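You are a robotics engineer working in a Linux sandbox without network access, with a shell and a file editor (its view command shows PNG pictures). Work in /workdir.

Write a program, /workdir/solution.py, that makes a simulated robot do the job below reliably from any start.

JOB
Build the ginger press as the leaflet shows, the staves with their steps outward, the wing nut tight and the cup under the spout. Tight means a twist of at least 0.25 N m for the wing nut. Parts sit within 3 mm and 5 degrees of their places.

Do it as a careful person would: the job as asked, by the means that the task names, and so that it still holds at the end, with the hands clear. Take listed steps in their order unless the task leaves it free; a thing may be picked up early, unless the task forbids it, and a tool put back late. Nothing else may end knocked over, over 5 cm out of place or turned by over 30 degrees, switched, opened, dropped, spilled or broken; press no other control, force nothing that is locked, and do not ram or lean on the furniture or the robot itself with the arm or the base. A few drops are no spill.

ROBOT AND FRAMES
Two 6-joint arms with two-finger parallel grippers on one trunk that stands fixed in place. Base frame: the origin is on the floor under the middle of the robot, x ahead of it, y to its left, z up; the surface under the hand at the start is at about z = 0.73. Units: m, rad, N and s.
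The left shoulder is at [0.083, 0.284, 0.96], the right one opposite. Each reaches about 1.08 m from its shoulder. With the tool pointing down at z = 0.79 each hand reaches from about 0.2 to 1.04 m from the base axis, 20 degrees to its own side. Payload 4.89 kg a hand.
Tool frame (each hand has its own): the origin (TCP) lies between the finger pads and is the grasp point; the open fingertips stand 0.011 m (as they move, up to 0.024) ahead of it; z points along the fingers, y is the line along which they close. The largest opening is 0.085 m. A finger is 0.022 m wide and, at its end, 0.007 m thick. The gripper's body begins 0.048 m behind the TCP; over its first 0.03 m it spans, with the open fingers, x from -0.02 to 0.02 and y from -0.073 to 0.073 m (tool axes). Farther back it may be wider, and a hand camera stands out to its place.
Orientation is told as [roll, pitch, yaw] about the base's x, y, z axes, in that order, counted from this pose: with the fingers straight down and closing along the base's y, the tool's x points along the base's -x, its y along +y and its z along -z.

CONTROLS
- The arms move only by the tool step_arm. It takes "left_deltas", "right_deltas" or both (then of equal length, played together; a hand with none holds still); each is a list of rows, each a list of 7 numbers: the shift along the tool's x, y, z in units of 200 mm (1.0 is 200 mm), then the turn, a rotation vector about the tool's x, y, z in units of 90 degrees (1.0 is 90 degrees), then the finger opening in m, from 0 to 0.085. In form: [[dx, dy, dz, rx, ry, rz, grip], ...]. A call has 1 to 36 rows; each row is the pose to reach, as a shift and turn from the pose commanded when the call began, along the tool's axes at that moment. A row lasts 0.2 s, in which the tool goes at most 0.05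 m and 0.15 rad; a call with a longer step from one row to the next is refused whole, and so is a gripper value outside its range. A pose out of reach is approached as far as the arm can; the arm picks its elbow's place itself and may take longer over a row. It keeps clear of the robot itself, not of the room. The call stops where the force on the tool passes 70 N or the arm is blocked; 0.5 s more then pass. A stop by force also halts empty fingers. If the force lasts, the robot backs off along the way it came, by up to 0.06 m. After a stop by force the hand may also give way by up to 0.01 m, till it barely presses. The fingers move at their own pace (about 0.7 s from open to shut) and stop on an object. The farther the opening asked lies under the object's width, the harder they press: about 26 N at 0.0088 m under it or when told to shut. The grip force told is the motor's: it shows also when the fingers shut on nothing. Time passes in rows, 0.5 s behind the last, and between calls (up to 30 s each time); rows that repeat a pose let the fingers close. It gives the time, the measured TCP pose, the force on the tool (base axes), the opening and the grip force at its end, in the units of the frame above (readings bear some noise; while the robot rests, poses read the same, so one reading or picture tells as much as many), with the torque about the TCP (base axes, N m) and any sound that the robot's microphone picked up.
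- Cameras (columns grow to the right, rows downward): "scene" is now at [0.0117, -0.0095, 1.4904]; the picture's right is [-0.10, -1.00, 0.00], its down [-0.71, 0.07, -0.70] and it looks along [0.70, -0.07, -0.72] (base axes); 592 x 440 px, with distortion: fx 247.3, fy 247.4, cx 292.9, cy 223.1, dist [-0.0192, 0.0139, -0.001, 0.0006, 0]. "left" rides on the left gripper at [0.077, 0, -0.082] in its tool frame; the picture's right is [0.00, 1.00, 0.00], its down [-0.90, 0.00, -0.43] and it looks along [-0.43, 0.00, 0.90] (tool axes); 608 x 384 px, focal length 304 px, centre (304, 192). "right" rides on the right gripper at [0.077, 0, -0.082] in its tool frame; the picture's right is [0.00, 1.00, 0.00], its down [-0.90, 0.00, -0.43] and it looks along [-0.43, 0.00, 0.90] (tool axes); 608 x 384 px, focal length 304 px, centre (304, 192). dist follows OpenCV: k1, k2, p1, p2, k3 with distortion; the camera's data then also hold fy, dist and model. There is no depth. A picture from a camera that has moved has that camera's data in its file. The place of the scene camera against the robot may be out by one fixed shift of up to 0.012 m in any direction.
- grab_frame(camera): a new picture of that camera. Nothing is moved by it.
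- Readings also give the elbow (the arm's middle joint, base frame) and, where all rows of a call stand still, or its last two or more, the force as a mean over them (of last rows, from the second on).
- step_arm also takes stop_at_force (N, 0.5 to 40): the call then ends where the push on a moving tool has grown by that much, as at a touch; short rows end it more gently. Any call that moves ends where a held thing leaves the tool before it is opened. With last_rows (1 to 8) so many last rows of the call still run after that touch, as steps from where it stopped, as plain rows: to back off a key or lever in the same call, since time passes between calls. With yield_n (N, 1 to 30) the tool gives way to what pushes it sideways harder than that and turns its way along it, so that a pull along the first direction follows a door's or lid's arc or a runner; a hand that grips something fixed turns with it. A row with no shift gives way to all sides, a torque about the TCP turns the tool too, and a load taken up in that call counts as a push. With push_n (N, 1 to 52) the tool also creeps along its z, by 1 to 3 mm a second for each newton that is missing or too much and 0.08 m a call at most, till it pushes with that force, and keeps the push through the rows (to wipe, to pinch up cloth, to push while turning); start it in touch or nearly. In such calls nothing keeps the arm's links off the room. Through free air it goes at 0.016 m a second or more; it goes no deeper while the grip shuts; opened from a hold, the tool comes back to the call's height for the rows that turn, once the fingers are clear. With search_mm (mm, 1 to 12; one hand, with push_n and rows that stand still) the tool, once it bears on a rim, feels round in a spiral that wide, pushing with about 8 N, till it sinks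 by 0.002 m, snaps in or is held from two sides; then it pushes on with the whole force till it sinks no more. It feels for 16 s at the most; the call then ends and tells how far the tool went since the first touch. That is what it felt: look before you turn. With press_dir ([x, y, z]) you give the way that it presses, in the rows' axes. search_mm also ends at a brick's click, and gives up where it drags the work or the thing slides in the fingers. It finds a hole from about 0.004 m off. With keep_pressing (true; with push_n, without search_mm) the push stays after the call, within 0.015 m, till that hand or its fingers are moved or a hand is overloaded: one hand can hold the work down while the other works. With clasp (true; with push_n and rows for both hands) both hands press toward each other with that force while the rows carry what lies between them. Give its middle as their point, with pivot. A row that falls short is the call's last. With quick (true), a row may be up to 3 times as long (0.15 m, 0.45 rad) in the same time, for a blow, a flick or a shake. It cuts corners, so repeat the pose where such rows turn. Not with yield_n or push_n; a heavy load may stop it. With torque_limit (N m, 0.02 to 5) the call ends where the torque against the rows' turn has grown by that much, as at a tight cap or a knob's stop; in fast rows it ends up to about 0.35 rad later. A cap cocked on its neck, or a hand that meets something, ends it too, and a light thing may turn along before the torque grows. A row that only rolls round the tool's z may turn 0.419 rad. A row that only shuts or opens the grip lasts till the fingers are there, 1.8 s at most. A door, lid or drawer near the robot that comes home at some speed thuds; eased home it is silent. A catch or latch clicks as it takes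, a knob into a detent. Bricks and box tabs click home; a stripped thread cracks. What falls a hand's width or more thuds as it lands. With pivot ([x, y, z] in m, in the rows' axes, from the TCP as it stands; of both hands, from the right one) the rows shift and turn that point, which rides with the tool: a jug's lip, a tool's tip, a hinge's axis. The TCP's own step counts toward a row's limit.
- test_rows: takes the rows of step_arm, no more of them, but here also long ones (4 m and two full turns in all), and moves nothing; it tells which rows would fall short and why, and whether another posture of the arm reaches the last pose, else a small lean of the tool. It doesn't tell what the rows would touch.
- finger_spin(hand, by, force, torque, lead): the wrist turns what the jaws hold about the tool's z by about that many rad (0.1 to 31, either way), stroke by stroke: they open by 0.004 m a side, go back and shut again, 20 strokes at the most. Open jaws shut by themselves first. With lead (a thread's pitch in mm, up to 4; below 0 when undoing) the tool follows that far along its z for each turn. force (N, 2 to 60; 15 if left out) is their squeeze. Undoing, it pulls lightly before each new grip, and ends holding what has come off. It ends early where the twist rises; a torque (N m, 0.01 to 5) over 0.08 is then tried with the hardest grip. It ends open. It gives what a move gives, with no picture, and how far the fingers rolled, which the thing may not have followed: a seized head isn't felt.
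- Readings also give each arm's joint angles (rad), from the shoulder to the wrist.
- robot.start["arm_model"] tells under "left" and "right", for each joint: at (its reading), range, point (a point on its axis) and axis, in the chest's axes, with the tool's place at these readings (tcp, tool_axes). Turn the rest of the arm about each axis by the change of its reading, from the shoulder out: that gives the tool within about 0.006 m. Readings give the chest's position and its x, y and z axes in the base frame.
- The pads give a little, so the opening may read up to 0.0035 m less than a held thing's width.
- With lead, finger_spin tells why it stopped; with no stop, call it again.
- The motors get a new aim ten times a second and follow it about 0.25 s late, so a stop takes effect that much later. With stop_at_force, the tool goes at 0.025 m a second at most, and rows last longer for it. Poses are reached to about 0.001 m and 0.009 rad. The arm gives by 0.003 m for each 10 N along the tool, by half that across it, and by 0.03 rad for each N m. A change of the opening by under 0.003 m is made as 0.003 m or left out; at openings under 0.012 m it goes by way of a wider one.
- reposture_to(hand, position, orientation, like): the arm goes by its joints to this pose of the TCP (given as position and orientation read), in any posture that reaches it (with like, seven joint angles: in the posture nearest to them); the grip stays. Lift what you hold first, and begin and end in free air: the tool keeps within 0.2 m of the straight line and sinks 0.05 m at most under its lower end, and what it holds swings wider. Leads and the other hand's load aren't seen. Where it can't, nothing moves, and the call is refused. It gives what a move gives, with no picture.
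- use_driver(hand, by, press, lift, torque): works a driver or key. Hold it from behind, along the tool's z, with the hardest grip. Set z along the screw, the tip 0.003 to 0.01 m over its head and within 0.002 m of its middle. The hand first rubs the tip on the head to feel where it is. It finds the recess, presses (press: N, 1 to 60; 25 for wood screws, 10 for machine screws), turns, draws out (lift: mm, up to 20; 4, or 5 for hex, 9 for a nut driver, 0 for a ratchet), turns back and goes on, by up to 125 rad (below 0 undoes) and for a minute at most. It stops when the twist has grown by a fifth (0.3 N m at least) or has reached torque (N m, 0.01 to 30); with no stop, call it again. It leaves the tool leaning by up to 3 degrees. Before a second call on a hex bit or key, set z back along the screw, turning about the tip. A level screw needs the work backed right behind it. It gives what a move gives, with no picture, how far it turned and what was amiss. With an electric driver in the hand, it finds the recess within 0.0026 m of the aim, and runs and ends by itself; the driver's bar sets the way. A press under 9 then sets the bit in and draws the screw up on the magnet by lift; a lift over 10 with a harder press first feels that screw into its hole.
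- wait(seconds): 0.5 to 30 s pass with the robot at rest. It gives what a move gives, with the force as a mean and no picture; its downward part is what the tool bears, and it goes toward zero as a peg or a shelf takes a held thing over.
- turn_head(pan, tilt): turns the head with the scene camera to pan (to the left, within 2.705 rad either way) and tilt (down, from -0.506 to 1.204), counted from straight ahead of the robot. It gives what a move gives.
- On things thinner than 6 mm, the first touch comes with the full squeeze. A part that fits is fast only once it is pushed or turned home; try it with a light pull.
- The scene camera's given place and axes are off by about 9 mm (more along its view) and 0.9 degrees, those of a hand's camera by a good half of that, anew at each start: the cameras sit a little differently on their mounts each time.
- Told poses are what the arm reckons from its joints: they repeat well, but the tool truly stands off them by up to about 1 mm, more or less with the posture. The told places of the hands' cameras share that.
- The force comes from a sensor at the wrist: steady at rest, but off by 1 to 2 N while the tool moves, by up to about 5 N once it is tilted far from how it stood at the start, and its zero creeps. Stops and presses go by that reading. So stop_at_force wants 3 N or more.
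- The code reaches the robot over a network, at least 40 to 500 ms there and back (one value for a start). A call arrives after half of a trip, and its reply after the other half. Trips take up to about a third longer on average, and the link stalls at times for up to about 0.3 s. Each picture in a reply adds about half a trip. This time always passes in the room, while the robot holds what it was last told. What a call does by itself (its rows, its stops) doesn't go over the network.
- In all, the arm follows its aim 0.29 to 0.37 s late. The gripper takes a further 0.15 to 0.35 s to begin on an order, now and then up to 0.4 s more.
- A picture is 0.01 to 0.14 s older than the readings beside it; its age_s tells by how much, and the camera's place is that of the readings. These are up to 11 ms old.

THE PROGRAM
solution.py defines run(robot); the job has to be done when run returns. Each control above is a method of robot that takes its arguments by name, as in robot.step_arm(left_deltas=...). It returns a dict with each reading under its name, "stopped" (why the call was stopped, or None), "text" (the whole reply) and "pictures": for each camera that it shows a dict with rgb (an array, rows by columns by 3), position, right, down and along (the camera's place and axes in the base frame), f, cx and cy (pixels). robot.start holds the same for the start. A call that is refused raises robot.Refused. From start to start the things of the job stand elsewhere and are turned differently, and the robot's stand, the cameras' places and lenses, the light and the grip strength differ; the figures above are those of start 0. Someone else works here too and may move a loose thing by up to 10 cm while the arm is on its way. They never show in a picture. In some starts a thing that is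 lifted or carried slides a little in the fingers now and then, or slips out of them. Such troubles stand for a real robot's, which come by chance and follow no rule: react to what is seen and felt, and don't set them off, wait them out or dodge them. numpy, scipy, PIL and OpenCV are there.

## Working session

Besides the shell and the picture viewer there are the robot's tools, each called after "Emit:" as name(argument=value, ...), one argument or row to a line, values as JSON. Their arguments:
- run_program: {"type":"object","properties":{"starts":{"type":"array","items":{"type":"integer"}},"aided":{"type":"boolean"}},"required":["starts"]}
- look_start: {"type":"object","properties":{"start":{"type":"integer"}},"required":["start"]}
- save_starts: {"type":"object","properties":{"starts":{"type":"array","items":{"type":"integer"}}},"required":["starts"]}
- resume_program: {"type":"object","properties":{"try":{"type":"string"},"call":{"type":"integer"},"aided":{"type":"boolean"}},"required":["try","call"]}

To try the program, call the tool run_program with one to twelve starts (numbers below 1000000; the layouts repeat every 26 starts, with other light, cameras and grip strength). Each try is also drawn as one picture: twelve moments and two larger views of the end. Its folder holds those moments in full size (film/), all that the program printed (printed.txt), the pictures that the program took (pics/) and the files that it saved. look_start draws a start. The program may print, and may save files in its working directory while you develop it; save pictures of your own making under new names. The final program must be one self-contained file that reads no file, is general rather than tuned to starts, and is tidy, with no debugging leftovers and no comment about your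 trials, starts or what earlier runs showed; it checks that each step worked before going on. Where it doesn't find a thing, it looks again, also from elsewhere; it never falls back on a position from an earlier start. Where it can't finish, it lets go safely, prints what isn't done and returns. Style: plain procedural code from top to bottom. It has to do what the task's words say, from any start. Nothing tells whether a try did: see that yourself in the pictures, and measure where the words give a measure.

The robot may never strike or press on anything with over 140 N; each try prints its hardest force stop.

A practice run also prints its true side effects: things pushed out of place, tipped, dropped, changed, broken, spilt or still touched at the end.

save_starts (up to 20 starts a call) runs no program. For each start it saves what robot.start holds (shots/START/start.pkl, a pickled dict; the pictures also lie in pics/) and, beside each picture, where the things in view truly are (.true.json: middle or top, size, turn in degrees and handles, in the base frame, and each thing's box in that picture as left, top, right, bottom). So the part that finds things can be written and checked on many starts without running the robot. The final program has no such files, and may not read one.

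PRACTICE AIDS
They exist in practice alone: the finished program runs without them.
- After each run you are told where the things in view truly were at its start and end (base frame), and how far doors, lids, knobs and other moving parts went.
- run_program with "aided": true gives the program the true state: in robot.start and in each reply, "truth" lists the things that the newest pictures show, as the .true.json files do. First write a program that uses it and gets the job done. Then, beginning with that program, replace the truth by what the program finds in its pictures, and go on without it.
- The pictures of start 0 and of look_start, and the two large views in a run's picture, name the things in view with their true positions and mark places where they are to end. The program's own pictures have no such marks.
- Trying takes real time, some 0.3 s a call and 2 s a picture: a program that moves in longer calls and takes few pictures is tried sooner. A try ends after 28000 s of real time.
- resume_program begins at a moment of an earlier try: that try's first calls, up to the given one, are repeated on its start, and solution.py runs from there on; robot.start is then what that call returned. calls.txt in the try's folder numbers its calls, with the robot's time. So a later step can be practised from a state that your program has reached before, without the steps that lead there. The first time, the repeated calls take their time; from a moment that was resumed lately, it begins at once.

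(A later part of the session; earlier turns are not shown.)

```bash
cd /workdir && cat src/p8a_handle.py
```

```text
# ---------------------------------------------------------------- taking and putting

SQUEEZE = {"puck": 0.007, "cup": 0.005}
IN_HAND = (0.003, 0.0007, 0.003, 0.02, 0.1, 0.02)
SLIDES = [frame((x, 0, z), (0, turn * DEG, 0)) for turn in (0, 12, -12)
          for x, z in ((0, 0), (0, 0.005), (0, -0.005), (0.005, 0), (-0.005, 0), (0, 0.01))]
RACKED = (0.0006, 0.0006, 0.0003, 0.008, 0.008, 0.03)
SEATED = (0.002, 0.002, 0.003, 0.03, 0.03, 0.05)
FEELERS = [np.zeros(3)] + [radius * np.array([np.cos(angle), np.sin(angle), 0])
                           for radius, count in ((0.0012, 4), (0.0024, 6)) for angle in np.arange(count) * 2 * np.pi / count]


def settle(job, hand, goal, point):
    """Moves to goal and trims the aim until this point of the tool truly stands where it should."""
    aim = goal
    for _ in range(3):
        stopped = move(job, hand, aim, stride=0.012, swing=0.06)
        if stopped:
            raise Setback(stopped)
        off = carry(goal, point) - carry(job["tool"][hand], point)
        if np.abs(off[:2]).max() < 0.0006:
            break
        aim = shifted(aim, 0.8 * off)
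    return aim


def last_look(job, hand, item):
    """The part's pose in a new picture from just above, and how sure that is. A racked stave goes by the whole rack."""
    view = take_view(job, hand)
    if "hole" not in item:
        return judge([view], item["name"], item, standing(job, item))
    rack = thing(rack_with([other["hole"] for other in job["parts"] if "hole" in other]), job["fixtures"]["rack"]["pose"])
    rack, share = fit_pose([view], rack, beside_rack(job), (0.003, 0.003, 0.0003, 0.003, 0.003, 0.03), reaches=(4, 2.5, 1.5))
    say("  rack", round(share, 2), (difference(rack["pose"], job["fixtures"]["rack"]["pose"])[[0, 1, 2, 5]] * (1000, 1000, 1000, 1 / DEG)).round(1))
    if share < 0.3:
        return item["pose"], 0.0
    set_rack(job, rack["pose"])
    return judge([view], "stave", item, standing(job, item), RACKED, reaches=(2.5, 1.5))


def miss(item, what):
    """Notes that the part isn't as it was thought to be, so that it is looked for anew."""
    item.update(state="lost", misses=item.get("misses", 0) + 1)
    if item["misses"] > 1:
        item.pop("hole", None)
    raise Setback(what % item["name"])


def take(job, step):
    """Picks the part up, after a last look at it from just above."""
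    hand, item, tool = step["hand"], step["item"], step["start"] @ step["grasp"]
    own_turn, lift = inverse(item["pose"]) @ step["start"], way_up(job, item)
    make_room(job, hand, [tool, shifted(tool, lift)], step["opening"])
    job["grip"][hand] = step["opening"]
    go(job, hand, shifted(tool, lift))
    pose, sureness = last_look(job, hand, item)
    moved = difference(pose @ own_turn @ step["grasp"], tool)
    say("  seen", item["name"], round(sureness, 2), (moved[:3] * 1000).round(1), (moved[3:] / DEG).round(1))
    if sureness < 0.4:
        miss(item, "the %s isn't where it was")
    item["pose"], tool = pose @ own_turn, nudged(tool, moved)
    if norm(moved[:3]) > 0.004 or norm(moved[3:]) > 12 * DEG:
        raise Setback("the %s has shifted" % item["name"])
    job["way out"][hand] = [shifted(tool, lift)]
    aim = settle(job, hand, shifted(tool, lift - UP * 0.02), np.zeros(3))
    stopped = move(job, hand, shifted(aim, UP * 0.02 - lift), stride=0.004, stop_at_force=7)
    if stopped and job["tool"][hand][2, 3] > tool[2, 3] + 0.002:
        miss(item, "the fingers met something over the %s")
    width = set_grip(job, hand, step["width"] - SQUEEZE.get(item["name"], 0.012))
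    say("  grip", round(step["width"] * 1000, 1), round(width * 1000, 1), job["reply"][hand + "_gripper_force"], job["reply"][hand + "_ft_force"], (difference(job["tool"][hand], tool)[:3] * 1000).round(1))
    if not -0.004 < width - step["width"] < 0.0025:
        set_grip(job, hand, step["opening"])
        miss(item, "the fingers didn't close on the %s as they should")
    item.pop("hole", None)
    item.update({"state": "held", "in hand": inverse(step["grasp"]), "width": step["width"]})
    job["load"][hand] = item
    back_out(job, hand)


def shove(job, item):
    """Pushes a part that lies too near to other things into the open, with the shut fingers."""
    found = plan_shove(job, item)
    say("  shove", found and (found[0], found[1][1][:3, 3].round(3).tolist(), (found[1][2] - found[1][1])[:2, 3].round(3).tolist()))
    if found is not None:
        hand, (above, behind, beyond, clear) = found
        make_room(job, hand, found[1], SHUT)
        set_grip(job, hand, SHUT)
        go(job, hand, above)
        job["way out"][hand] = [above]
        if not move(job, hand, behind, stride=0.004, stop_at_force=4):
            stopped = move(job, hand, beyond, stride=0.003, stop_at_force=6)
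            job["way out"][hand] = [above, behind] if stopped else [clear]
            item["pose"] = shifted(item["pose"], job["tool"][hand][:3, 3] - behind[:3, 3])
    miss(item, "there was no room to take the %s")


def post_observer(job, hand, target, tools):
    """Brings the other hand's camera to where it sees the target from another side than this hand's does at tools[0]."""
    other, opening = OTHER[hand], job["width"][hand] + 0.02
    own_view = unit(carry(tools[0], CAMERA_AT) - target)
    job["grip"][other] = FULL_OPENING

    def suits(pose):
        eye = carry(pose, CAMERA_AT)
        return (norm(target - eye) < 0.34 and unit(target - eye) @ pose[:3, :3] @ CAMERA_ALONG > 0.96
                and abs(unit(eye - target) @ own_view) < 0.8 and unit(eye - target)[2] < 0.8
                and np.isinf(first_hit([hand_at(tools[0], job["width"][hand])], eye, (target - eye)[None], 0.004)[0])
                and all(arms_are_apart(other, pose, FULL_OPENING, tool, min(opening, FULL_OPENING)) for tool in tools))

    if suits(job["aim"][other]) and job["width"][other] > 0.08:
        return
    pose = viewpoint(job, other, target, bearing(other, target) - 22 * DEG * HANDS[other], 55 * DEG, 0.0, 0.23, suits)
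    if pose is None or not try_going(job, other, pose):
        say("  no observer")
        try_going(job, other, parked(other))


def anchored(job, view, things):
    """The view with its camera shifted a little, so that the disc and the spindle show where they stand."""
    press, shift = job["press"], np.zeros(3)
    covers = [item for item in things if "name" in item]
    open_rims = np.ones(len(DISC_EDGES), bool)
    for item in covers:
        open_rims &= gap(item["model"]["solids"], carry(inverse(item["pose"]) @ press, DISC_EDGES[:, :3])) > 0.002
    for reach in (3, 2):
        moved = dict(view, camera=shifted(view["camera"], shift))
        *disc, weights = match_disc(moved, press, reach, covers + [job["fixtures"]["spindle"]])
        points, targets, normals, weights = (np.concatenate(pair) for pair in zip(
            (*disc, weights * open_rims), match_edges(moved, job["fixtures"]["spindle"], reach, covers)))
        shift = solve(lambda x: dot(project(view, carry(press, points) - x) - targets, normals), weights, [0.0007] * 3, shift, 0.5)
    say("    anchor", view["hand"], (shift * 1000).round(1), round(weights.sum()))
    return dict(view, camera=shifted(view["camera"], shift))


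def views_of(job, item, hands, on_press):
    """New pictures from those of the hands that have the part in view."""
    views = []
    for hand in hands:
        tool = job["tool"][hand]
        if unit(middle_of(item) - carry(tool, CAMERA_AT)) @ tool[:3, :3] @ CAMERA_ALONG > 0.75:
            view = take_view(job, hand)
            views.append(anchored(job, view, standing(job, item) + [item]) if on_press else view)
    return views


def measure_load(job, hand, on_press):
    """Finds out from pictures how the part lies in the hand, where it may have slid. Tells whether it was made out."""
    item, tool = job["load"][hand], job["tool"][hand]
    item["pose"] = tool @ item["in hand"]
    views, things = views_of(job, item, HANDS if on_press else [hand], on_press), standing(job)
    if not views:
        return False
    pads = tool @ frame((0, 0, fingertip(item["width"]) - 0.007))
    fits = [judge(views, item["name"], item, things, IN_HAND, axes=pads, reaches=(3, 2.5, 1.5))]
    for slide in SLIDES if fits[0][1] < 0.68 else SLIDES[:1]:
        guess = dict(item, pose=pads @ slide @ inverse(pads) @ item["pose"])
        fits.append(judge(views, item["name"], guess, things, IN_HAND, axes=pads @ slide))
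    pose, sureness = max(fits, key=lambda fit: fit[1] + 0.03 * (fit is fits[0]))
    change = difference(inverse(pads) @ pose @ inverse(item["pose"]) @ pads, np.eye(4))
    say("  in hand", len(views), round(fits[0][1], 2), round(sureness, 2), (change[:3] * 1000).round(1), (change[3:] / DEG).round(1), "foot", (difference(pose, item["pose"])[:3] * 1000).round(1), "w", round(job["width"][hand] * 1000, 1))
    if sureness > 0.35:
        item.update({"pose": pose, "in hand": inverse(tool) @ pose})
    return sureness > 0.35


def line_up(job, step, offset):
    """Holds the part at this offset from its goal, going by pictures of it."""
    hand, item, on_press = step["hand"], step["item"], step["place"]["on_press"]
    for _ in range(4):
        if not measure_load(job, hand, on_press) and on_press:
            raise Setback("the %s wasn't made out in the hand" % item["name"])
        off = difference(shifted(step["goal"], offset), item["pose"])
        small = norm(off[:3]) < 0.003 and norm(off[3:]) < 2.5 * DEG
        if not small:
            tool = tool_for(job, step, np.zeros(3))
            details = check_put(job, hand, item, step["place"], step["goal"], tool, item["width"])[1]
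            if details is None or not reachable(hand, np.array([tool, tool_for(job, step, offset)])).all():
                raise Setback("the %s has slid too far in the hand" % item["name"])
            step["drop"], step["release"] = details
            make_room(job, hand, [tool, tool_for(job, step, offset)], job["width"][hand])
        move(job, hand, tool_for(job, step, offset), stride=0.01, swing=0.05)
        if small:
            return
    raise Setback("the %s doesn't keep still in the hand" % item["name"])


def tool_for(job, step, offset):
    return shifted(step["goal"], offset) @ inverse(step["item"]["in hand"])


def height_over_goal(job, step):
    return (job["tool"][step["hand"]] @ step["item"]["in hand"])[2, 3] - step["goal"][2, 3]


def insert(job, step):
    """Lowers the part into its place; where it bears on the rim of the opening, it tries a little to each side."""
    hand, entry, drop = step["hand"], step["place"]["entry"], step["drop"]
    foot = step["item"]["in hand"][:3, 3]
    if height_over_goal(job, step) > entry + 0.012:
        stopped = move(job, hand, tool_for(job, step, UP * (entry + 0.007)), stride=0.005, stop_at_force=5)
        if stopped:
            raise Setback("the %s met something on its way down" % step["place"]["name"])
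    for feeler in FEELERS if entry else ():
        aim = settle(job, hand, tool_for(job, step, UP * (entry + 0.003) + feeler), foot)
        depth = entry + 0.003 - max(drop, entry - 0.006)
        stopped = move(job, hand, shifted(aim, -UP * depth), stride=0.0015, stop_at_force=4)
        say("  entry", (feeler * 1000).round(1), "off", ((carry(job["tool"][hand], foot) - step["goal"][:3, 3]) * 1000).round(1), bool(stopped), job["reply"][hand + "_ft_force"])
        if not stopped or height_over_goal(job, step) < entry - min(0.003, entry / 2):
            break
        move(job, hand, aim)
    else:
        if entry:
            raise Setback("the %s doesn't go into its place" % step["place"]["name"])
    rest = height_over_goal(job, step) - drop
    if rest > 0.001:
        stopped = move(job, hand, shifted(job["aim"][hand], -UP * rest), stride=0.004, stop_at_force=6)
        say("  down", round(height_over_goal(job, step) * 1000, 1), bool(stopped), job["reply"][hand + "_ft_force"])
        if stopped and height_over_goal(job, step) > max(step["place"]["drops"]) + 0.003:
            raise Setback("the %s sticks on its way down" % step["place"]["name"])


def lower(job, hand, height):
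    """Lowers the hand's load, which hangs at about this height, until it bears on something."""
    for depth, stride in ((height - 0.006, 0.004), (0.012, 0.001)):
        if move(job, hand, shifted(job["aim"][hand], -UP * depth), stride=stride, stop_at_force=4):
            return


def release(job, hand, opening, **record):
    """Lets go, notes what has become of the part and draws back."""
    job["load"][hand].update(record)
    job["load"][hand] = None
    set_grip(job, hand, opening)
    back_out(job, hand)


def put(job, step):
    """Puts the held part in its place, lets go and draws back."""
    hand, place, item = step["hand"], step["place"], step["item"]
    tools = [tool_for(job, step, offset) for offset in place["way"] + [np.zeros(3)]]
    make_room(job, hand, tools, step["release"])
    go(job, hand, tools[0])
    if place["on_press"]:
        item["goal"] = step["goal"]
        post_observer(job, hand, step["goal"][:3, 3] + place["way"][0], tools)
    for number, offset in enumerate(place["way"]):
        if number and move(job, hand, tool_for(job, step, offset), stride=0.005, stop_at_force=5):
            raise Setback("the %s met something on its way" % item["name"])
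        line_up(job, step, offset)
        job["way out"][hand].append(job["aim"][hand])
    if place["on_press"]:
        insert(job, step)
    else:
        lower(job, hand, height_over_goal(job, step))
        say("  lowered", round(height_over_goal(job, step) * 1000, 1))
    release(job, hand, step["release"], pose=step["goal"], state="placed" if place["on_press"] else "loose", put_by=hand)


def lay_aside(job, hand):
    """Sets the hand's load on the table: in a way in which it can lie or, failing that, just as it is held."""
    item = job["load"][hand]
    step = set_down(job, item, yaw_of(item["pose"]), hand)
    say("set down", item["name"], step and step["goal"][:3, 3].round(3).tolist())
    if step is not None:
        return put(job, step)
    tool = job["aim"][hand]
    for spot, _ in handy_spots(job, item):
        if try_going(job, hand, shifted(tool, spot + 0.14 * UP - tool[:3, 3])):
            break
    job["way out"][hand] = [job["aim"][hand]]
    lower(job, hand, carry(job["aim"][hand] @ item["in hand"], item["model"]["points"])[:, 2].min() - job["table z"])
    return release(job, hand, item["width"] + 0.018, pose=job["tool"][hand] @ item["in hand"], state="lost")


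def sits_at(item, pose, goal):
    """Whether the part at this pose is where the goal puts it."""
    off = carry(pose, item["model"]["middle"]) - carry(goal, item["model"]["middle"])
    return norm(off[:2]) < 0.004 and off[2] < 0.003 and tilt_of(pose) < 5 * DEG


def check_seat(job, item):
    """Makes sure by pictures, if need be from other sides, that the part sits in the place where it was put."""
    views, things, middle, hand = views_of(job, item, HANDS, True), standing(job, item), middle_of(item), item["put_by"]
    for turn in (None, 0, 45 * DEG, -45 * DEG):
        if turn is not None:
            side = viewpoint(job, hand, middle, bearing(hand, middle) + turn, 55 * DEG, 0.0, 0.22)
            if side is None:
                continue
            go(job, hand, side)
            views = views[-1:] + views_of(job, item, [hand], True)
        if not views:
            continue
        fits = [judge(views, item["name"], dict(item, pose=shifted(item["pose"], UP * rise)), things, SEATED)
                for rise in (0, 0.005, 0.01)]
        pose, sureness = max(fits, key=lambda fit: fit[1] + 0.03 * (fit is fits[0]))
        say("  seated", len(views), [round(f[1], 2) for f in fits], ((middle_of(dict(item, pose=pose)) - middle) * 1000).round(1), (difference(pose, item["pose"])[3:] / DEG).round(1))
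        if sureness > (0.45 if KINDS[item["name"]]["colour"] else 0.27) and sits_at(item, pose, item["pose"]):
            item["state"] = "fitted"
            return
    miss(item, "the %s doesn't sit in its place")
```

```bash
cd /workdir && cat src/p8b_nut.py src/p9_run.py dev/dbg.py dev/mock.py dev/lib.py dev/sum.py dev/v.py dev/mkresume.py dev/build.sh
```

```text
# ---------------------------------------------------------------- screwing the wing nut down

PITCH, NUT_OPENING = 0.00175, 0.072
# Twists in N m. The first two count from the friction of the thread's free run.
TIGHT, AMPLY_TIGHT, TWIST_LIMIT = 0.27, 0.35, 0.65
# Across the hub and across the wing tips: the width, the height over the nut's foot and how far the grip may slip round.
NUT_GRIPS = ((0.024, 0.013, 60 * DEG), (0.0574, 0.02, 22 * DEG))


def wrench(job, yaw, lean, height, quarter):
    """The tool on the nut at this height: across the hub for an even quarter, across the wing tips for an odd one."""
    width, above_foot, _ = NUT_GRIPS[quarter % 2]
    return job["press"] @ leaning((0, 0, height + above_foot), yaw, lean) @ frame((0, 0, 0.004 - fingertip(width)))


def choose_swing(job, nut):
    """The hand and the lean with which the tool can swing farthest round the spindle, and the ends of that swing."""
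    things, options = room(job, nut), []
    for hand in HANDS:
        for lean in np.arange(0, 46, 7.5) * DEG:
            def is_free(yaw):
                tools = np.array([wrench(job, yaw, lean, height, 0) for height in (NUT_HOME, NUT_START + 0.012)])
                return (reachable(hand, tools, 0.012).all() and arm_is_clear(hand, tools[0], things)
                        and distance(hand_at(tools[0], NUT_OPENING), things, 0.005) >= 0.005)

            middle, ends = bearing(hand, job["press"][:3, 3]) - yaw_of(job["press"]), []
            for way in (-1, 1):
                steps = next((k for k in range(21) if not is_free(middle + way * k * 5 * DEG)), 21)
                ends.append(middle + way * (steps - 1) * 5 * DEG)
            quarters = min(2, int((ends[1] - ends[0]) / (95 * DEG)))
            if quarters > 0:
                options.append((lean - quarters, hand, lean, *ends))
    if not options:
        raise Unfinished("no hand can swing round the wing nut")
    return min(options)[1:]


def twist_on_nut(job, hand):
    """The torque about the spindle with which the nut resists being turned clockwise."""
    force = force_on(job, hand)
    lever = job["tool"][hand][:3, 3] - job["press"][:3, 3]
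    return job["reply"][hand + "_torque"][2] + np.cross(lever, force)[2]


def see_nut(job, hand, nut):
    """Fits the height and the turn of the nut on the spindle to a new picture."""
    views, things, fits = views_of(job, nut, [hand], True), standing(job, nut), []
    for turn in (0, 20, -20, 40, -40, 65, -65, 90):
        guess = dict(nut, pose=nut["pose"] @ flat(0, 0, 0, turn * DEG))
        fits.append(judge(views, "wing nut", guess, things, (0.0004, 0.0004, 0.002, 0.01, 0.01, 0.3)))
        if fits[0][1] > 0.7:
            break
    pose, sureness = max(fits, key=lambda fit: fit[1])
    local = inverse(job["press"]) @ pose
    say("  nut", len(fits), round(sureness, 2), "z", round(local[2, 3] * 1000, 1), "dyaw", round(difference(pose, nut["pose"])[5] / DEG, 1))
    if sureness < 0.4:
        miss(nut, "the %s isn't on the spindle")
    nut["pose"] = job["press"] @ flat(0, 0, local[2, 3], yaw_of(local))
    return local[2, 3], yaw_of(local)


def steps_between(first, last, size):
    return np.linspace(first, last, int(abs(last - first) / size) + 2)[1:]


def stroke(job, hand, nut, lean, yaw, swing, friction):
    """Swings the open fingers back from yaw, grips the nut and turns it on, to the end of the swing or till it is tight.

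    Gives the tool's new yaw, the greatest twist and whether the nut has come to bear.
    """
    low, high = swing
    height, turn = see_nut(job, hand, nut)
    quarter = int((high - turn) // (np.pi / 2))
    start, (width, _, slip) = turn + quarter * np.pi / 2, NUT_GRIPS[quarter % 2]

    def screwed(to):
        return wrench(job, to, lean, height - 0.001 - PITCH * (start - to) / (2 * np.pi), quarter)

    stopped = play(job, hand, [wrench(job, each, lean, height, quarter) for each in steps_between(yaw, start, 0.13)])
    job["way out"][hand] = [shifted(job["aim"][hand], UP * 0.025)]
    idle = twist_on_nut(job, hand)
    if stopped or abs(set_grip(job, hand, width - 0.012) - width) > 0.004:
        raise Setback("the fingers didn't close on the wing nut as they should")
    pace = 0.12 if height > NUT_HOME + 0.003 else 0.04
    bears = play(job, hand, [screwed(each) for each in steps_between(start, low, pace)], torque_limit=0.13 + max(friction, 0.04))
    yaw = low + np.pi / 2 + wrap(yaw_of(inverse(job["press"]) @ job["tool"][hand]) + np.pi / 2 - low)
    job["way out"][hand] = [shifted(job["aim"][hand], UP * 0.025)]
    twist, last = twist_on_nut(job, hand) - idle, max(low - 5 * DEG, yaw - slip)
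    say("  stroke", quarter % 2, round(start / DEG), round(yaw / DEG), "w", round(job["width"][hand] * 1000, 1), "twist", round(idle, 3), round(twist, 3), job["reply"][hand + "_gripper_force"], "t", job["reply"]["clock"])
    trace = []
    while bears and twist < friction + AMPLY_TIGHT and yaw > last:
        yaw -= DEG
        peaked = play(job, hand, [screwed(yaw)], torque_limit=TWIST_LIMIT - twist)
        reading = twist_on_nut(job, hand) - idle
        twist = TWIST_LIMIT if peaked else max(twist, reading)
        trace.append(round(reading * 100) if not peaked else "P")
    nut["pose"] = job["press"] @ flat(0, 0, height - PITCH * (start - yaw) / (2 * np.pi), turn + yaw - start)
    set_grip(job, hand, NUT_OPENING)
    if trace:
        say("    trace", *trace, "idle after", round(twist_on_nut(job, hand), 3))
    return yaw, twist, bool(bears)


def tighten(job, nut):
    """Turns the nut down stroke by stroke, until it bears on the washer with more than the twist that counts as tight."""
    hand, lean, *swing = choose_swing(job, nut)
    say("swing", hand, lean / DEG, swing[0] / DEG, swing[1] / DEG)
    go(job, OTHER[hand], parked(OTHER[hand]))
    job["grip"][hand] = NUT_OPENING
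    go(job, hand, wrench(job, swing[0], lean, NUT_START + 0.012, 0))
    yaw, free_twists, bearing_twists = swing[0], [0.04], []
    for _ in range(45):
        friction = float(np.clip(np.median(free_twists), 0.02, 0.15))
        yaw, twist, bears = stroke(job, hand, nut, lean, yaw, swing, friction)
        (bearing_twists if bears else free_twists).append(twist)
        if twist >= friction + AMPLY_TIGHT or sum(each >= friction + TIGHT for each in bearing_twists) > 1:
            back_out(job, hand)
            if see_nut(job, hand, nut)[0] > NUT_HOME + 0.003:
                raise Unfinished("the wing nut jams before it is down")
            nut["tight"] = True
            return
    raise Unfinished("the wing nut doesn't get tight")


# ---------------------------------------------------------------- the job

def clear_hands(job):
    """Draws both hands back into free air and sets down what one of them still holds."""
    for hand in HANDS:
        if job["load"][hand] is None and job["way out"][hand] and job["reply"][hand + "_gripper_force"] > 5:
            set_grip(job, hand, job["width"][hand] + 0.014)
        back_out(job, hand)
    for hand in HANDS:
        if job["load"][hand] is not None:
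            lay_aside(job, hand)


def fill(job, place):
    """Brings a part of the right kind to its place or on its way there, unless one has fallen right into it."""
    loose = [item for item in parts_in(job, "loose") if item["name"] == place["name"]]
    for item in loose:
        goal = min(place["poses"], key=lambda pose: norm(difference(pose, item["pose"])))
        turn = norm(difference(goal, item["pose"])[3:])
        if sits_at(item, item["pose"], goal) and (turn < 6 * DEG or KINDS[item["name"]]["turns"] == ROUND):
            say("already in place", item["name"])
            item["state"] = "fitted"
            return
    step = next_plan(job, place)
    if step is None:
        shove(job, min(loose, key=lambda item: "hole" in item))
    say(place["name"], "t=%d" % job["reply"]["clock"], "call", job["robot"].n, "press" if step["place"]["on_press"] else ("table", step["goal"][:3, 3].round(3).tolist()), describe(step))
    job["tag"] = place["name"]
    take(job, step)
    put(job, step)


def new_job(robot):
    job = dict(robot=robot, tool={}, width={}, aim={}, fixtures={}, grip=dict.fromkeys(HANDS, FULL_OPENING),
               offset={hand: np.zeros(3) for hand in HANDS}, mount={hand: np.eye(4) for hand in HANDS},
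               zoom=dict.fromkeys(HANDS, 1.0), load=dict.fromkeys(HANDS), dice=np.random.default_rng(0))
    job["table z"], job["way out"] = 0.73, {hand: [] for hand in HANDS}
    job["parts"] = [dict(part("stave", None), state="lost", hole=hole) for hole in range(len(RACK_HOLES))]
    job["parts"] += [dict(part(name, None), state="lost") for name in ["puck", *KINDS] if name != "stave"]
    note(job, robot.start)
    return job


def next_step(job):
    """Does the next thing that is to be done. Tells whether the job is finished."""
    clear_hands(job)
    if "bare spots" not in job:
        get_bearings(job)
    for item in parts_in(job, "placed"):
        check_seat(job, item)
    for item in parts_in(job, "fitted"):
        if item["name"] == "wing nut" and not item.get("tight"):
            job["tag"] = "screw"
            tighten(job, item)
    seats = press_seats(job["press"])[len(parts_in(job, "fitted")):]
    if seats:
        look_for_lost(job)
        fill(job, seats[0])
    return not seats


def build_press(job):
    """Goes through the steps, each with a limited number of tries."""
    tries = {}
    while True:
        done = len(parts_in(job, "fitted"))
        tries[done] = tries.get(done, 0) + 1
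        if tries[done] > 20:
            raise Unfinished("too many tries at one step")
        try:
            if next_step(job):
                return
        except (Setback, job["robot"].Refused) as setback:
            say("SETBACK", setback)
            print("Trying again:", setback)


def withdraw(job):
    """Empties the hands and parks them clear of the work."""
    for _ in range(3):
        try:
            clear_hands(job)
            for hand in HANDS:
                go(job, hand, parked(hand))
            return
        except (Setback, job["robot"].Refused) as setback:
            print("While drawing the hands back:", setback)


def run(robot):
    job = new_job(robot)
    try:
        build_press(job)
        say("DONE", job["reply"]["clock"])
        print("The press is built.")
    except Unfinished as reason:
        say("UNFINISHED", reason)
        print("Not finished:", reason)
        print("Not in place:", ", ".join(item["name"] for item in job["parts"] if item["state"] != "fitted") or "nothing")
        if not any(item.get("tight") for item in job["parts"]):
            print("The wing nut isn't tight.")
    withdraw(job)


import pickle as _pk, time as _tm, traceback as _tb
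_N=[0]; _TRUTH=[None]
def say(*a):
    with open('out.txt','a') as f: print(*[np.round(x,4).tolist() if isinstance(x,(np.ndarray,float)) else x for x in a],file=f)
class Spy:
    def __init__(s,r): s.r=r; s.Refused=r.Refused; s.start=r.start; s.n=0
    def __getattr__(s,k):
        def f(**kw):
            out=getattr(s.r,k)(**kw); s.n+=1
            if k=='grab_frame': _TRUTH[0]=out.get('truth')
            else:
                t=out['text']; extra=[l for l in t.split('\n') if any(w in l for w in ('thud','click','crack','short','sound','heard'))]
                if out.get('stopped') or extra: say('   #',s.n,k,'STOP '+str(out['stopped'])[:90] if out.get('stopped') else '',' | '.join(extra)[:200])
            return out
        return f
def describe(st):
    T0=st['start']@st['grasp']; T1=st['goal']@st['grasp']; h=st['hand']; tip=carry(st['grasp'],(0,0,fingertip(st['width'])-.004))
    return '%s c=%.2f w=%.1f at %s lean %d/%d up%d sp %d/%d roll %d/%d op %.1f drop %.1f rel %.1f'%(h[0],st['cost'],st['width']*1e3,(tip*1e3).round().astype(int).tolist(),np.arccos(min(1,-T0[2,2]))/DEG+.5,np.arccos(min(1,-T1[2,2]))/DEG+.5,T1[2,0]>0.01,posture(h,T0)['spare']*1e3,posture(h,T1)['spare']*1e3,posture(h,T0)['roll']/DEG,posture(h,T1)['roll']/DEG,st['opening']*1e3,st['drop']*1e3,st['release']*1e3)
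def _state(job):
    return dict(tool=dict(job['tool']),aim=dict(job['aim']),grip=dict(job['grip']),width=dict(job['width']),press=job.get('press'),clock=job['reply']['clock'],tag=job.get('tag'),call=job['robot'].n,
                parts=[{k:x for k,x in p.items() if k!='model'} for p in job['parts']],fixtures={k:x['pose'] for k,x in job['fixtures'].items()},offset=dict(job['offset']),mount=dict(job['mount']),zoom=dict(job['zoom']))
_take_view=take_view
def take_view(job,hand):
    v=_take_view(job,hand); v['n']=_N[0]; _N[0]+=1
    with open('views.pkl','ab') as f:
        _pk.dump(dict(_state(job),n=v['n'],hand=hand,told=v['told'],camera=v['camera'],f=v['f'],told_f=v['told_f'],centre=v['centre'],rgb=cv2.imencode('.png',v['rgb'].astype(np.uint8))[1],truth=_TRUTH[0]),f)
    if job.get('tag') not in ('cal','survey'): say('    v%d'%v['n'],hand[0],'call',job['robot'].n)
    return v
_survey=survey; _calibrate=calibrate; _run=run
def survey(job,*a,**k):
    t=job.get('tag'); job['tag']='survey'; out=_survey(job,*a,**k); job['tag']=t; return out
def calibrate(job,*a,**k):
    job['tag']='cal'; return _calibrate(job,*a,**k)
def save_state(job,name):
    with open('states.pkl','ab') as f: _pk.dump(dict(_state(job),bare=job['bare spots'],place=name),f)
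_take=take
def take(job,step):
    save_state(job,step['item']['name']); return _take(job,step)
def run(robot):
    try: _run(Spy(robot))
    except Exception: say(_tb.format_exc())
# kinematic smoke test: python3 dev/mock.py TAG [drop probability] [seed]
exec(open('/workdir/dev/lib.py').read())
src=open('/workdir/dev/dbg.py').read(); exec(src[src.index('def describe'):src.index('def _state')])
tag=sys.argv[1]; PD=float(sys.argv[2]) if len(sys.argv)>2 else 0; rng=np.random.default_rng(int(sys.argv[3]) if len(sys.argv)>3 else 0)
S=states(tag)[0]; LOG=[]
def say(*a): LOG.append(' '.join(str(np.round(x,4).tolist() if isinstance(x,(np.ndarray,float)) else x) for x in a))
class Mock:
    class Refused(Exception): pass
    def __init__(s): s.T={h:S['tool'][h].copy() for h in HANDS}; s.w=dict.fromkeys(HANDS,.085); s.n=0; s.t=0; s.obj=dict.fromkeys(HANDS,0); s.nut=0; s.tq=0; s.low=1; s.start=s.reply()
    def reply(s,stopped=None):
        s.n+=1; r=dict(stopped=stopped,clock=s.t)
        for h in HANDS:
            r.update({h+'_position':s.T[h][:3,3].copy(),h+'_orientation':Rotation.from_matrix(s.T[h][:3,:3]@POINTING_DOWN).as_euler('xyz'),h+'_grip_width':s.w[h],h+'_gripper_force':0,h+'_ft_force':[0,0,0],h+'_mean force':[0,0,0],h+'_torque':[0,0,s.tq]})
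        return r
    def wait(s,seconds): s.t+=seconds; return s.reply()
    def step_arm(s,**k):
        h='left' if 'left_deltas' in k else 'right'; T0=s.T[h]; assert 1<=len(k[h+'_deltas'])<=36
        for row in k[h+'_deltas']:
            T=T0@frame(np.array(row[:3])*.2,np.array(row[3:6])*np.pi/2); d=difference(T,s.T[h]); assert norm(d[:3])<=.05 and norm(d[3:])<=.15,d
            assert posture(h,T)['spare']>0,'reach'
            s.T[h]=T; s.t+=.2; s.w[h]=max(row[6],s.obj[h]); it=J['load'][h]
            if J.get('tag')=='screw' and row[6]<s.obj[h]:
                s.nut-=d[5]; s.tq=max(0,(s.nut-10)*1.4)
                if s.tq>.17 and k.get('torque_limit',1)<.2: return s.reply('torque')
            elif J.get('tag')=='screw': s.tq=0
            if it is not None and 'stop_at_force' not in k and rng.random()<PD/30:
                s.obj[h]=0; s.w[h]=row[6]; return s.reply('the held thing left the tool')
            if it is not None and k.get('stop_at_force') and carry(T@it['in hand'],it['model']['points'])[:,2].min()<J['table z']: return s.reply('force')
        return s.reply()
R=Mock()
_new=new_job
def new_job(r):
    global J; J=_new(r); return J
def get_bearings(job):
    j=job_of(S); job.update(parts=j['parts'],fixtures=j['fixtures']); set_press(job,S['press']); job['bare spots']=S['bare']
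def take_view(job,hand): return dict(hand=hand)
def anchored(job,view,things): return view
def judge(views,name,item,*a,**k): return item['pose'],.8
def fit_pose(views,item,*a,**k): return item,.8
def take_stock(job,views):
    for it in parts_in(job,'lost'):
        c=middle_of(it); rs=KINDS[it['name']]['rests']
        for k in range(1000):
            it['pose']=flat(*(c[:2]+rng.normal(0,.03+k*.001,2)),job['table z'],rng.uniform(0,6.28))@rs[rng.integers(len(rs)) if it['name']=='stave' or rng.random()<.3 else 0]
            if distance(it,standing(job,it),.1)>.001: break
        it['state']='loose'
def search_round(*a): pass
_take=take
def take(job,step):
    R.obj[step['hand']]=step['width']; _take(job,step)
_rel=release
def release(job,hand,*a,**k):
    R.obj[hand]=0; _rel(job,hand,*a,**k)
_wr=wrench
def wrench(job,yaw,lean,height,q):
    for h in HANDS: R.obj[h]=NUT_GRIPS[q%2][0] if job.get('tag')=='screw' else 0
    return _wr(job,yaw,lean,height,q)
_see=see_nut
def see_nut(job,hand,nut): z,y=_see(job,hand,nut); return (NUT_HOME if R.nut>9 else z),y
_ti=tighten
def tighten(job,nut): _ti(job,nut); job['tag']=''; R.obj=dict.fromkeys(HANDS,0)
_go=find_route; TOP=[]
def find_route(job,hand,goal):
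    rows=_go(job,hand,goal)
    if rows and job['load'][hand] is not None: TOP.append((len(rows),round(1000*(max(carry(r@job['load'][hand]['in hand'],job['load'][hand]['model']['points'])[:,2].min() for r in rows)-job['table z']))))
    return rows
import io,contextlib
t=time.time()
try:
    with contextlib.redirect_stdout(io.StringIO()): run(R)
finally:
    open(f'/tmp/mock_{tag}.txt','w').write('\n'.join(LOG))
    print(tag,f'{time.time()-t:.0f}s',[l[:60].replace('SETBACK the ','') for l in LOG if l.split()[0] in('SETBACK','UNFINISHED','DONE','shove')],'relays',sum("('table'" in l for l in LOG),'noobs',sum('no observer' in l for l in LOG),'heights',[t[1] for t in TOP] if not PD else '')
import time,pickle,glob,sys,json,os
exec(''.join(open(f).read() for f in sorted(glob.glob('/workdir/src/p*.py'))))
def rdir(tag): return sorted(glob.glob(f'/workdir/runs/*{tag}'))[-1]
def load(tag,which=None):
    out=[]
    with open(rdir(tag)+'/views.pkl','rb') as f:
        while True:
            try: v=pickle.load(f)
            except EOFError: break
            if which is None or v['n'] in which or v['tag'] in which:
                rgb=cv2.imdecode(v['rgb'],1).astype(np.float32); v['rgb']=rgb; v['light']=(rgb/max(np.percentile(rgb,70),1))**2.2
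                v['hands']=[hand_at(v['tool'][s],v['width'][s]) for s in HANDS]; out.append(v)
    return out
def pic(v,pts=(),sc=1,crop=None,text=None,rot=True,gamma=.75):
    im=(255*(v['rgb'][...,::-1]/255.)**gamma).astype(np.uint8); o=np.zeros(2)
    if crop is not None:
        cx,cy,w,h=crop; cx=round(cx); cy=round(cy); im=cv2.getRectSubPix(np.ascontiguousarray(im),(w,h),(cx-.5,cy-.5)); o=np.array([cx-w/2,cy-h/2])
    im=cv2.resize(im,None,fx=sc,fy=sc,interpolation=cv2.INTER_CUBIC if sc>1 else cv2.INTER_AREA)
    for k,P in enumerate(pts):
        for u in np.asarray(P).reshape(-1,2)-o: cv2.circle(im,(int(((u[0]+.5)*sc-.5)*16),int(((u[1]+.5)*sc-.5)*16)),12,[(0,255,0),(255,255,0),(0,0,255),(255,0,255)][k%4],-1,cv2.LINE_AA,4)
    if rot: im=np.ascontiguousarray(im[::-1,::-1])
    cv2.putText(im,str(text if text is not None else f"{v['n']} {v['hand'][0]} {v['tag']}"),(4,15),0,.5,(0,255,255),1,cv2.LINE_AA); return im
def sheet(ims,cols,out='a'):
    ims=list(ims)
    while len(ims)%cols: ims.append(ims[0]*0)
    cv2.imwrite(f'/workdir/view/{out}.png',np.vstack([np.hstack(ims[i:i+cols]) for i in range(0,len(ims),cols)]))
NAMES={'stave':'stave','wide hoop':'wide hoop','narrow hoop':'narrow hoop','puck of grated ginger':'puck','pressing plate':'plate','pressing block':'block','thrust ring':'washer','juice cup':'cup','wing nut':'wing nut'}
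def truth(s):
    T={}
    for cam in ('scene','left','right'):
        for t in json.load(open(f'/workdir/shots/{s%26}/pics/000_{cam}.true.json'))['things']: T[(t['name'],tuple(np.round(t['centre'],3)))]=t
    return list(T.values())
def say(*a): print(*[np.round(x,4).tolist() if isinstance(x,(np.ndarray,float)) else x for x in a])
def job_of(v):
    job=dict(parts=[dict(p,model=KINDS[p['name']]['model']) for p in v['parts']],fixtures={},tool=v['tool'],aim=v.get('aim'),grip=v.get('grip'),width=v['width'],offset=v['offset'],mount=v['mount'],zoom=v['zoom'],load=dict.fromkeys(HANDS),dice=np.random.default_rng(0))
    set_press(job,v['press'])
    for k,m in (('rack',RACK),('leaflet',LEAFLET)):
        if k in v['fixtures']: job['fixtures'][k]=thing(m,v['fixtures'][k])
    return job
def states(tag):
    S=[]
    with open(rdir(tag)+'/states.pkl','rb') as f:
        while True:
            try: S.append(pickle.load(f))
            except EOFError: return S
import sys,glob,re
for d in sorted(glob.glob(f'/workdir/runs/{sys.argv[1]}_start*'),key=lambda d:int(d.split('start')[-1])):
    try: L=open(d+'/out.txt').read().split('\n')
    except FileNotFoundError: print(d,'no out'); continue
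    cur='';ev=[];feel=0;noobs=0;n=0
    for l in L:
        m=re.match(r'(\w[\w ]+?) t=(\d+) call (\d+) (\S+)',l)
        if m:
            cur=f'{m[1]}@{m[3]}'; n+=1
            if 'table' in m[4] and m[1]!='wing nut': ev.append(cur+':relay')
        elif l.startswith('SETBACK'): ev.append(cur+':'+l[8:70].replace('the ',''))
        elif l.startswith('NOT SEATED') or l.startswith('UNFINISHED') or l.startswith('DONE') or 'Error' in l: ev.append(cur+':'+l[:110])
        elif 'heard' in l: ev.append(cur+':'+l[l.index('heard'):][:30])
        elif l.startswith('  entry') and not l.startswith('  entry [0.0, 0.0, 0.0]'): feel+=1
        elif 'no observer' in l: noobs+=1
    print(d.split('/')[-1],f'takes {n} feelers {feel} noobs {noobs} |',' ; '.join(ev))
# v.py TAG n,n,... [name] [zoom px]: views with the believed poses drawn
exec(open('/workdir/dev/lib.py').read())
tag=sys.argv[1]; ns=[int(x) for x in sys.argv[2].split(',')]; name=sys.argv[3] if len(sys.argv)>3 else None; W=int(sys.argv[4]) if len(sys.argv)>4 else 0
allv=load(tag,ns); ims=[]
for v in allv:
    job=job_of(v); items=[]
    for p in job['parts']:
        if p['pose'] is None or p['state']=='lost': continue
        if p['state']=='held':
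            h=min(HANDS,key=lambda h:norm((v['tool'][h]@p['in hand'])[:3,3]-p['pose'][:3,3]))
            p['pose']=v['tool'][h]@p['in hand']
        if name in (None,'all',p['name']): items.append(p)
    pts=[visible_edges(v,p,[q for q in standing(job,p)])[1] for p in items] if name!='none' else []
    if W:
        held=[p for p in items if p['state']=='held'] or items
        c=min((project(v,middle_of(p)[None])[0] for p in held),key=lambda u:norm(u-(304,192)))
        ims.append(pic(v,pts,sc=450/W,crop=(*c,W,W)))
    else: ims.append(pic(v,pts))
sheet(ims,4 if W else 3)
import pickle,sys,glob,base64,zlib,numpy as np
d=sorted(glob.glob(f'/workdir/runs/*{sys.argv[1]}'))[-1]; S=[]
with open(d+'/states.pkl','rb') as f:
    while True:
        try: S.append(pickle.load(f))
        except EOFError: break
done=lambda s:sum(p['state']=='fitted' for p in s['parts'])
if sys.argv[2][0]=='v':
    with open(d+'/views.pkl','rb') as f:
        while True:
            v=pickle.load(f)
            if v['n']==int(sys.argv[2][1:]): break
    s=dict(S[-1],**{k:v[k] for k in ('parts','fixtures','grip')},call=int(sys.argv[3]),aim={})
    for p in s['parts']:
        if p['state']=='held': p['state']='loose'; p['pose']=v['tool'][v['hand']]@p['in hand']; p['pose'][2,3]=s['press'][2,3]-.08
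elif sys.argv[2][0]=='c': s=[s for s in S if s['call']==int(sys.argv[2][1:])][-1]
else: s=[s for s in S if done(s)==int(sys.argv[2])][0]
print(d,'call',s['call'],s['place'],s['clock'])
open('/workdir/dev/resume.py','w').write('''

import base64 as _b64, zlib as _zl
def get_bearings(job):
    s=_pk.loads(_zl.decompress(_b64.b64decode(%r)))
    job['robot'].n=s['call']
    job.update(parts=[dict(p,model=KINDS[p['name']]['model']) for p in s['parts']],offset=s['offset'],mount=s['mount'],zoom=s['zoom'],aim=s['aim'],grip=s['grip'])
    set_press(job,s['press']); job['bare spots']=s['bare']
    for k,m in (('rack',RACK),('leaflet',LEAFLET)): job['fixtures'][k]=thing(m,s['fixtures'][k])
    note(job,job['robot'].start)
'''%base64.b64encode(zlib.compress(pickle.dumps(s))).decode())
#!/bin/bash
# build.sh [extra dev files...]
cd /workdir; cat src/p*.py "$@" > solution.py; python -m py_compile solution.py && rm -rf __pycache__; wc -l solution.py
```

```bash
cd /workdir && ls runs | tail -30; python3 dev/sum.py 019; ls runs/019_start7; cat runs/019_start7/out.txt | head -40
```

```text
011_start15
011_start3
012_start10
012_start3
013_start10
014_start10
015_start10
016_start10
017_start0
017_start1
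017_start14
017_start2
017_start20
017_start3
017_start6
017_start7
018_start0
018_start1
018_start2
018_start20
018_start4
018_start5
018_start6
018_start7
019_start0
019_start1
019_start2
019_start20
019_start6
019_start7
019_start0 takes 37 feelers 6 noobs 0 | puck@67:puck slipped out of right hand ; wide hoop@331:wide hoop isn't where it was ; wide hoop@342:wide hoop isn't where it was ; wide hoop@352:wide hoop isn't where it was ; wide hoop@352:what was seen from afar is another thing ; wide hoop@352:what was seen from afar is another thing ; wide hoop@352:what was seen from afar is another thing ; wide hoop@386:wide hoop isn't where it was ; wide hoop@396:wide hoop isn't where it was ; wide hoop@396:what was seen from afar is another thing ; narrow hoop@440:narrow hoop has slid too far in hand ; washer@550:there was no room to take wing nut ; wing nut@590:wing nut slipped out of right hand ; wing nut@626:wing nut has slid too far in hand ; wing nut@645:wing nut slipped out of right hand ; wing nut@676:wing nut slipped out of right hand ; wing nut@692:wing nut has slid too far in hand ; wing nut@711:wing nut has shifted ; cup@907:relay ; cup@922:relay ; cup@939:DONE 2062.0
019_start1 takes 27 feelers 12 noobs 3 | stave@272:relay ; narrow hoop@372:relay ; narrow hoop@389:fingers met something over narrow hoop ; plate@432:fingers didn't close on plate as they should ; wing nut@527:wing nut doesn't go into its place ; cup@975:relay ; cup@996:relay ; cup@1013:DONE 1922.0
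019_start2 takes 26 feelers 3 noobs 0 | puck@44:puck isn't where it was ; cup@671:relay ; cup@686:relay ; cup@686:cup has shifted ; cup@689:relay ; cup@706:cup sticks on its way down ; cup@739:DONE 1704.9
019_start6 takes 24 feelers 3 noobs 2 | washer@421:fingers didn't close on washer as they should ; cup@822:relay ; cup@837:relay ; cup@853:cup sticks on its way down ; cup@888:DONE 1741.2
019_start7 takes 3 feelers 0 noobs 0 | stave@106:heard: thud ; stave@106:stave slipped out of left hand ; stave@106:heard: thud ; stave@106:UNFINISHED not found: stave
019_start20 takes 24 feelers 4 noobs 0 | stave@285:heard: thud ; stave@285:stave slipped out of left hand ; stave@303:relay ; stave@303:stave slipped out of left hand ; stave@324:relay ; stave@340:relay ; stave@378:relay ; wide hoop@447:relay ; wide hoop@447:wide hoop slipped out of left hand ; wide hoop@447:what was seen from afar is another thing ; wide hoop@447:what was seen from afar is another thing ; wide hoop@447:what was seen from afar is another thing ; wide hoop@447:what was seen from afar is another thing ; wide hoop@447:what was seen from afar is another thing ; wide hoop@579:relay ; washer@693:washer slipped out of right hand ; washer@693:there was no room to take washer ; washer@693:there was no room to take washer ; washer@693:there was no room to take washer ; washer@693:there was no room to take washer ; washer@693:there was no room to take washer ; washer@693:there was no room to take washer ; washer@693:there was no room to take washer ; washer@693:there was no room to take washer ; washer@693:there was no room to take washer ; washer@693:there was no room to take washer ; washer@693:there was no room to take washer ; washer@693:there was no room to take washer ; washer@693:there was no room to take washer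 ; washer@693:there was no room to take washer ; washer@693:there was no room to take washer ; washer@693:there was no room to take washer ; washer@693:there was no room to take washer ; washer@693:there was no room to take washer ; washer@693:there was no room to take washer ; washer@693:there was no room to take washer ; washer@693:UNFINISHED too many tries at one step
calls.txt
film
film.png
out.txt
pics
printed.txt
solution.py
states.pkl
views.pkl
puck t=155 call 61 press l c=2.22 w=57.5 at [0, 0, 11] lean 30/30 up0 sp 124/207 roll 0/-1 op 75.5 drop 6.0 rel 75.5
    v28 l call 64
  seen puck 0.67 [0.0, 0.9, -0.1] [0.0, 0.0, -0.5]
  grip 57.5 56.9 27.3 [-0.1, -1.0, 0.7] [0.7, -0.3, 0.3]
    v29 l call 72
    anchor left [0.1, -0.1, -0.2] 275
    v30 r call 73
    anchor right [0.3, 0.1, -0.1] 361
  in hand 2 0.75 0.75 [-0.5, 0.4, 1.3] [0.5, -0.8, -0.3] foot [1.3, -0.0, -0.9] w 56.9
  entry [0.0, 0.0, 0.0] off [-0.0, 0.1, 103.5] False [0.0, -0.7, 0.4]
  down 5.9 False [0.1, -0.4, 0.1]
    v31 l call 82
    anchor left [-0.1, -0.3, -0.3] 271
    v32 r call 83
    anchor right [0.4, 0.1, -0.1] 331
  seated 2 [0.76, 0.75, 0.75] [-0.3, -0.7, 0.3] [0.9, 0.4, -0.1]
puck t=211 call 83 press r c=2.26 w=57.5 at [0, 0, 11] lean 30/30 up0 sp 215/115 roll 6/4 op 75.5 drop 6.0 rel 75.5
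    v33 r call 85
  seen puck 0.78 [0.4, -0.0, -0.2] [-0.0, 0.1, -1.8]
  grip 57.5 57.6 27.5 [-1.2, -0.8, -0.4] [-0.6, -0.2, -0.6]
    v34 l call 94
    anchor left [0.2, -0.2, 0.2] 266
    v35 r call 95
    anchor right [-0.3, 0.0, -0.0] 273
  in hand 2 0.73 0.73 [-1.1, -0.3, 0.8] [-0.3, -0.0, 0.1] foot [1.3, 0.4, -0.2] w 57.6
  entry [0.0, 0.0, 0.0] off [0.7, 0.2, 84.6] False [-1.4, -1.7, -0.6]
  down 4.6 False [-1.4, -1.4, -1.7]
    v36 l call 105
    anchor left [0.2, -0.1, 0.1] 259
    v37 r call 106
    anchor right [-0.2, 0.1, -0.4] 250
  seated 2 [0.74, 0.74, 0.73] [-0.7, 0.3, 0.3] [-0.3, -0.5, 0.2]
stave t=260 call 106 press l c=1.07 w=16.5 at [-2, 0, 66] lean 0/0 up0 sp 305/39 roll -5/-21 op 27.5 drop 1.5 rel 34.5
    v38 l call 108
  rack 0.65 [0.6, 0.2, -0.2, 0.0]
  seen stave 0.87 [-0.5, 0.4, -0.4] [-0.1, -0.5, -0.4]
  grip 16.5 16.4 27.4 [0.4, 0.1, 0.1] [-0.5, 0.0, -0.3]
   # 116 step_arm STOP stopped in row 8 (left hand): the held thing left the tool; the commanded pose is now the  heard: thud
SETBACK the stave slipped out of the left hand
   # 117 step_arm  heard: thud
```

```bash
cd /workdir && grep -n -B6 -A3 "sticks\|met something\|doesn't go\|didn't close" runs/019_start{1,2,6}/out.txt | cut -c1-190 | sed 's/runs\/019_//' | head -150
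```

```text
start1/out.txt-241-   # 386 step_arm STOP stopped in row 10 (left hand): the force on the tool changed by as much as was asked; the  
start1/out.txt-242-  lowered 0.7
start1/out.txt-243-narrow hoop t=855 call 389 press r c=1.34 w=9.0 at [58, 0, 9] lean 0/0 up0 sp 233/34 roll 75/-101 op 27.0 drop 1.5 rel 27.0
start1/out.txt-244-    v94 r call 393
start1/out.txt-245-  seen narrow hoop 0.72 [-0.2, -0.2, 0.2] [0.0, -0.0, -0.0]
start1/out.txt-246-   # 395 step_arm STOP stopped in row 8 (right hand): the force on the tool changed by as much as was asked; the  
start1/out.txt:247:SETBACK the fingers met something over the narrow hoop
start1/out.txt-248-    v95 r call 398
start1/out.txt-249-    v96 r call 400
start1/out.txt-250-    v97 r call 402
--
start1/out.txt-273-    anchor right [0.4, -0.1, 0.4] 152
start1/out.txt-274-  seated 2 [0.59, 0.58, 0.53] [0.5, -0.4, 0.4] [-0.0, -0.3, 0.2]
start1/out.txt-275-plate t=942 call 432 press r c=1.80 w=34.0 at [0, 0, 22] lean 15/15 up0 sp 322/80 roll -1/0 op 52.0 drop 6.0 rel 40.0
start1/out.txt-276-    v106 r call 434
start1/out.txt-277-  seen plate 0.85 [0.5, -0.2, 0.2] [-0.0, -0.1, 2.4]
start1/out.txt-278-  grip 34.0 22.1 0.1 [0.1, -0.2, 1.1] [0.3, -0.3, -0.8]
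start1/out.txt:279:SETBACK the fingers didn't close on the plate as they should
start1/out.txt-280-    v107 r call 443
start1/out.txt-281-    v108 r call 445
start1/out.txt-282-    v109 r call 447
--
start1/out.txt-363-   # 571 step_arm STOP stopped in row 4 (right hand): the force on the tool changed by as much as was asked; the  
start1/out.txt-364-  entry [-2.4, 0.0, 0.0] off [-1.4, 0.0, 4.8] True [1.9, -0.5, 0.4]
start1/out.txt-365-   # 575 step_arm STOP stopped in row 4 (right hand): the force on the tool changed by as much as was asked; the  
start1/out.txt-366-  entry [-1.2, -2.1, 0.0] off [-0.8, -1.5, 4.6] True [0.4, -0.1, 0.6]
start1/out.txt-367-   # 580 step_arm STOP stopped in row 5 (right hand): the force on the tool changed by as much as was asked; the  
start1/out.txt-368-  entry [1.2, -2.1, 0.0] off [0.1, -0.6, 3.2] True [-2.1, 2.2, -0.6]
start1/out.txt:369:SETBACK the wing nut doesn't go into its place
start1/out.txt-370-set down wing nut [0.688, -0.1, 0.729]
start1/out.txt-371-    v128 r call 584
start1/out.txt-372-  in hand 1 0.74 0.74 [0.5, -0.1, 0.7] [-0.4, 2.8, 0.5] foot [-0.9, -0.3, -0.8] w 24.0
--
start2/out.txt-432-    anchor left [0.0, 0.0, 0.0] 0
start2/out.txt-433-    v149 r call 725
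start2/out.txt-434-    anchor right [0.0, 0.0, 0.0] 0
start2/out.txt-435-  in hand 2 0.65 0.65 [-0.2, 0.2, -0.5] [-0.3, -0.5, 0.1] foot [-0.3, 0.4, 0.5] w 47.1
start2/out.txt-436-   # 727 step_arm STOP stopped in row 2 (right hand): the force on the tool changed by as much as was asked; the  
start2/out.txt-437-  down 5.2 True [0.6, -1.2, 0.9]
start2/out.txt:438:SETBACK the cup sticks on its way down
start2/out.txt-439-set down cup [0.639, -0.12, 0.73]
start2/out.txt-440-    v150 r call 733
start2/out.txt-441-  in hand 1 0.69 0.69 [-0.6, -0.1, 1.9] [0.1, 0.4, -0.0] foot [0.9, 0.1, -1.7] w 47.1
--
start6/out.txt-272-    anchor right [0.2, -0.1, 0.1] 49
start6/out.txt-273-  seated 2 [0.68, 0.68, 0.69] [0.8, 0.0, -0.7] [-0.1, -0.1, -1.5]
start6/out.txt-274-washer t=886 call 421 press r c=2.18 w=28.0 at [6, 0, 10] lean 15/15 up0 sp 282/67 roll 3/0 op 46.0 drop 6.0 rel 46.0
start6/out.txt-275-    v105 r call 423
start6/out.txt-276-  seen washer 0.79 [0.3, -0.2, 0.0] [-0.0, -0.0, -1.2]
start6/out.txt-277-  grip 28.0 16.0 0.0 [0.1, 0.7, -0.8] [0.3, 0.2, -0.6]
start6/out.txt:278:SETBACK the fingers didn't close on the washer as they should
start6/out.txt-279-    v106 r call 433
start6/out.txt-280-    v107 r call 435
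start6/out.txt-281-    v108 r call 437
--
start6/out.txt-465-    anchor left [0.0, 0.0, 0.0] 0
start6/out.txt-466-    v155 r call 874
start6/out.txt-467-    anchor right [0.0, 0.0, 0.0] 0
start6/out.txt-468-  in hand 2 0.57 0.62 [-0.7, 0.3, -1.2] [-0.1, 1.5, 0.1] foot [-0.5, -0.3, 1.3] w 46.8
start6/out.txt-469-   # 876 step_arm STOP stopped in row 2 (right hand): the force on the tool changed by as much as was asked; the  
start6/out.txt-470-  down 6.0 True [0.5, 0.4, -0.1]
start6/out.txt:471:SETBACK the cup sticks on its way down
start6/out.txt-472-set down cup [0.689, -0.06, 0.73]
start6/out.txt-473-    v156 r call 882
start6/out.txt-474-  in hand 1 0.63 0.63 [0.3, 0.6, 1.0] [-0.3, -0.0, 0.1] foot [-0.1, 0.8, -1.0] w 46.8
```

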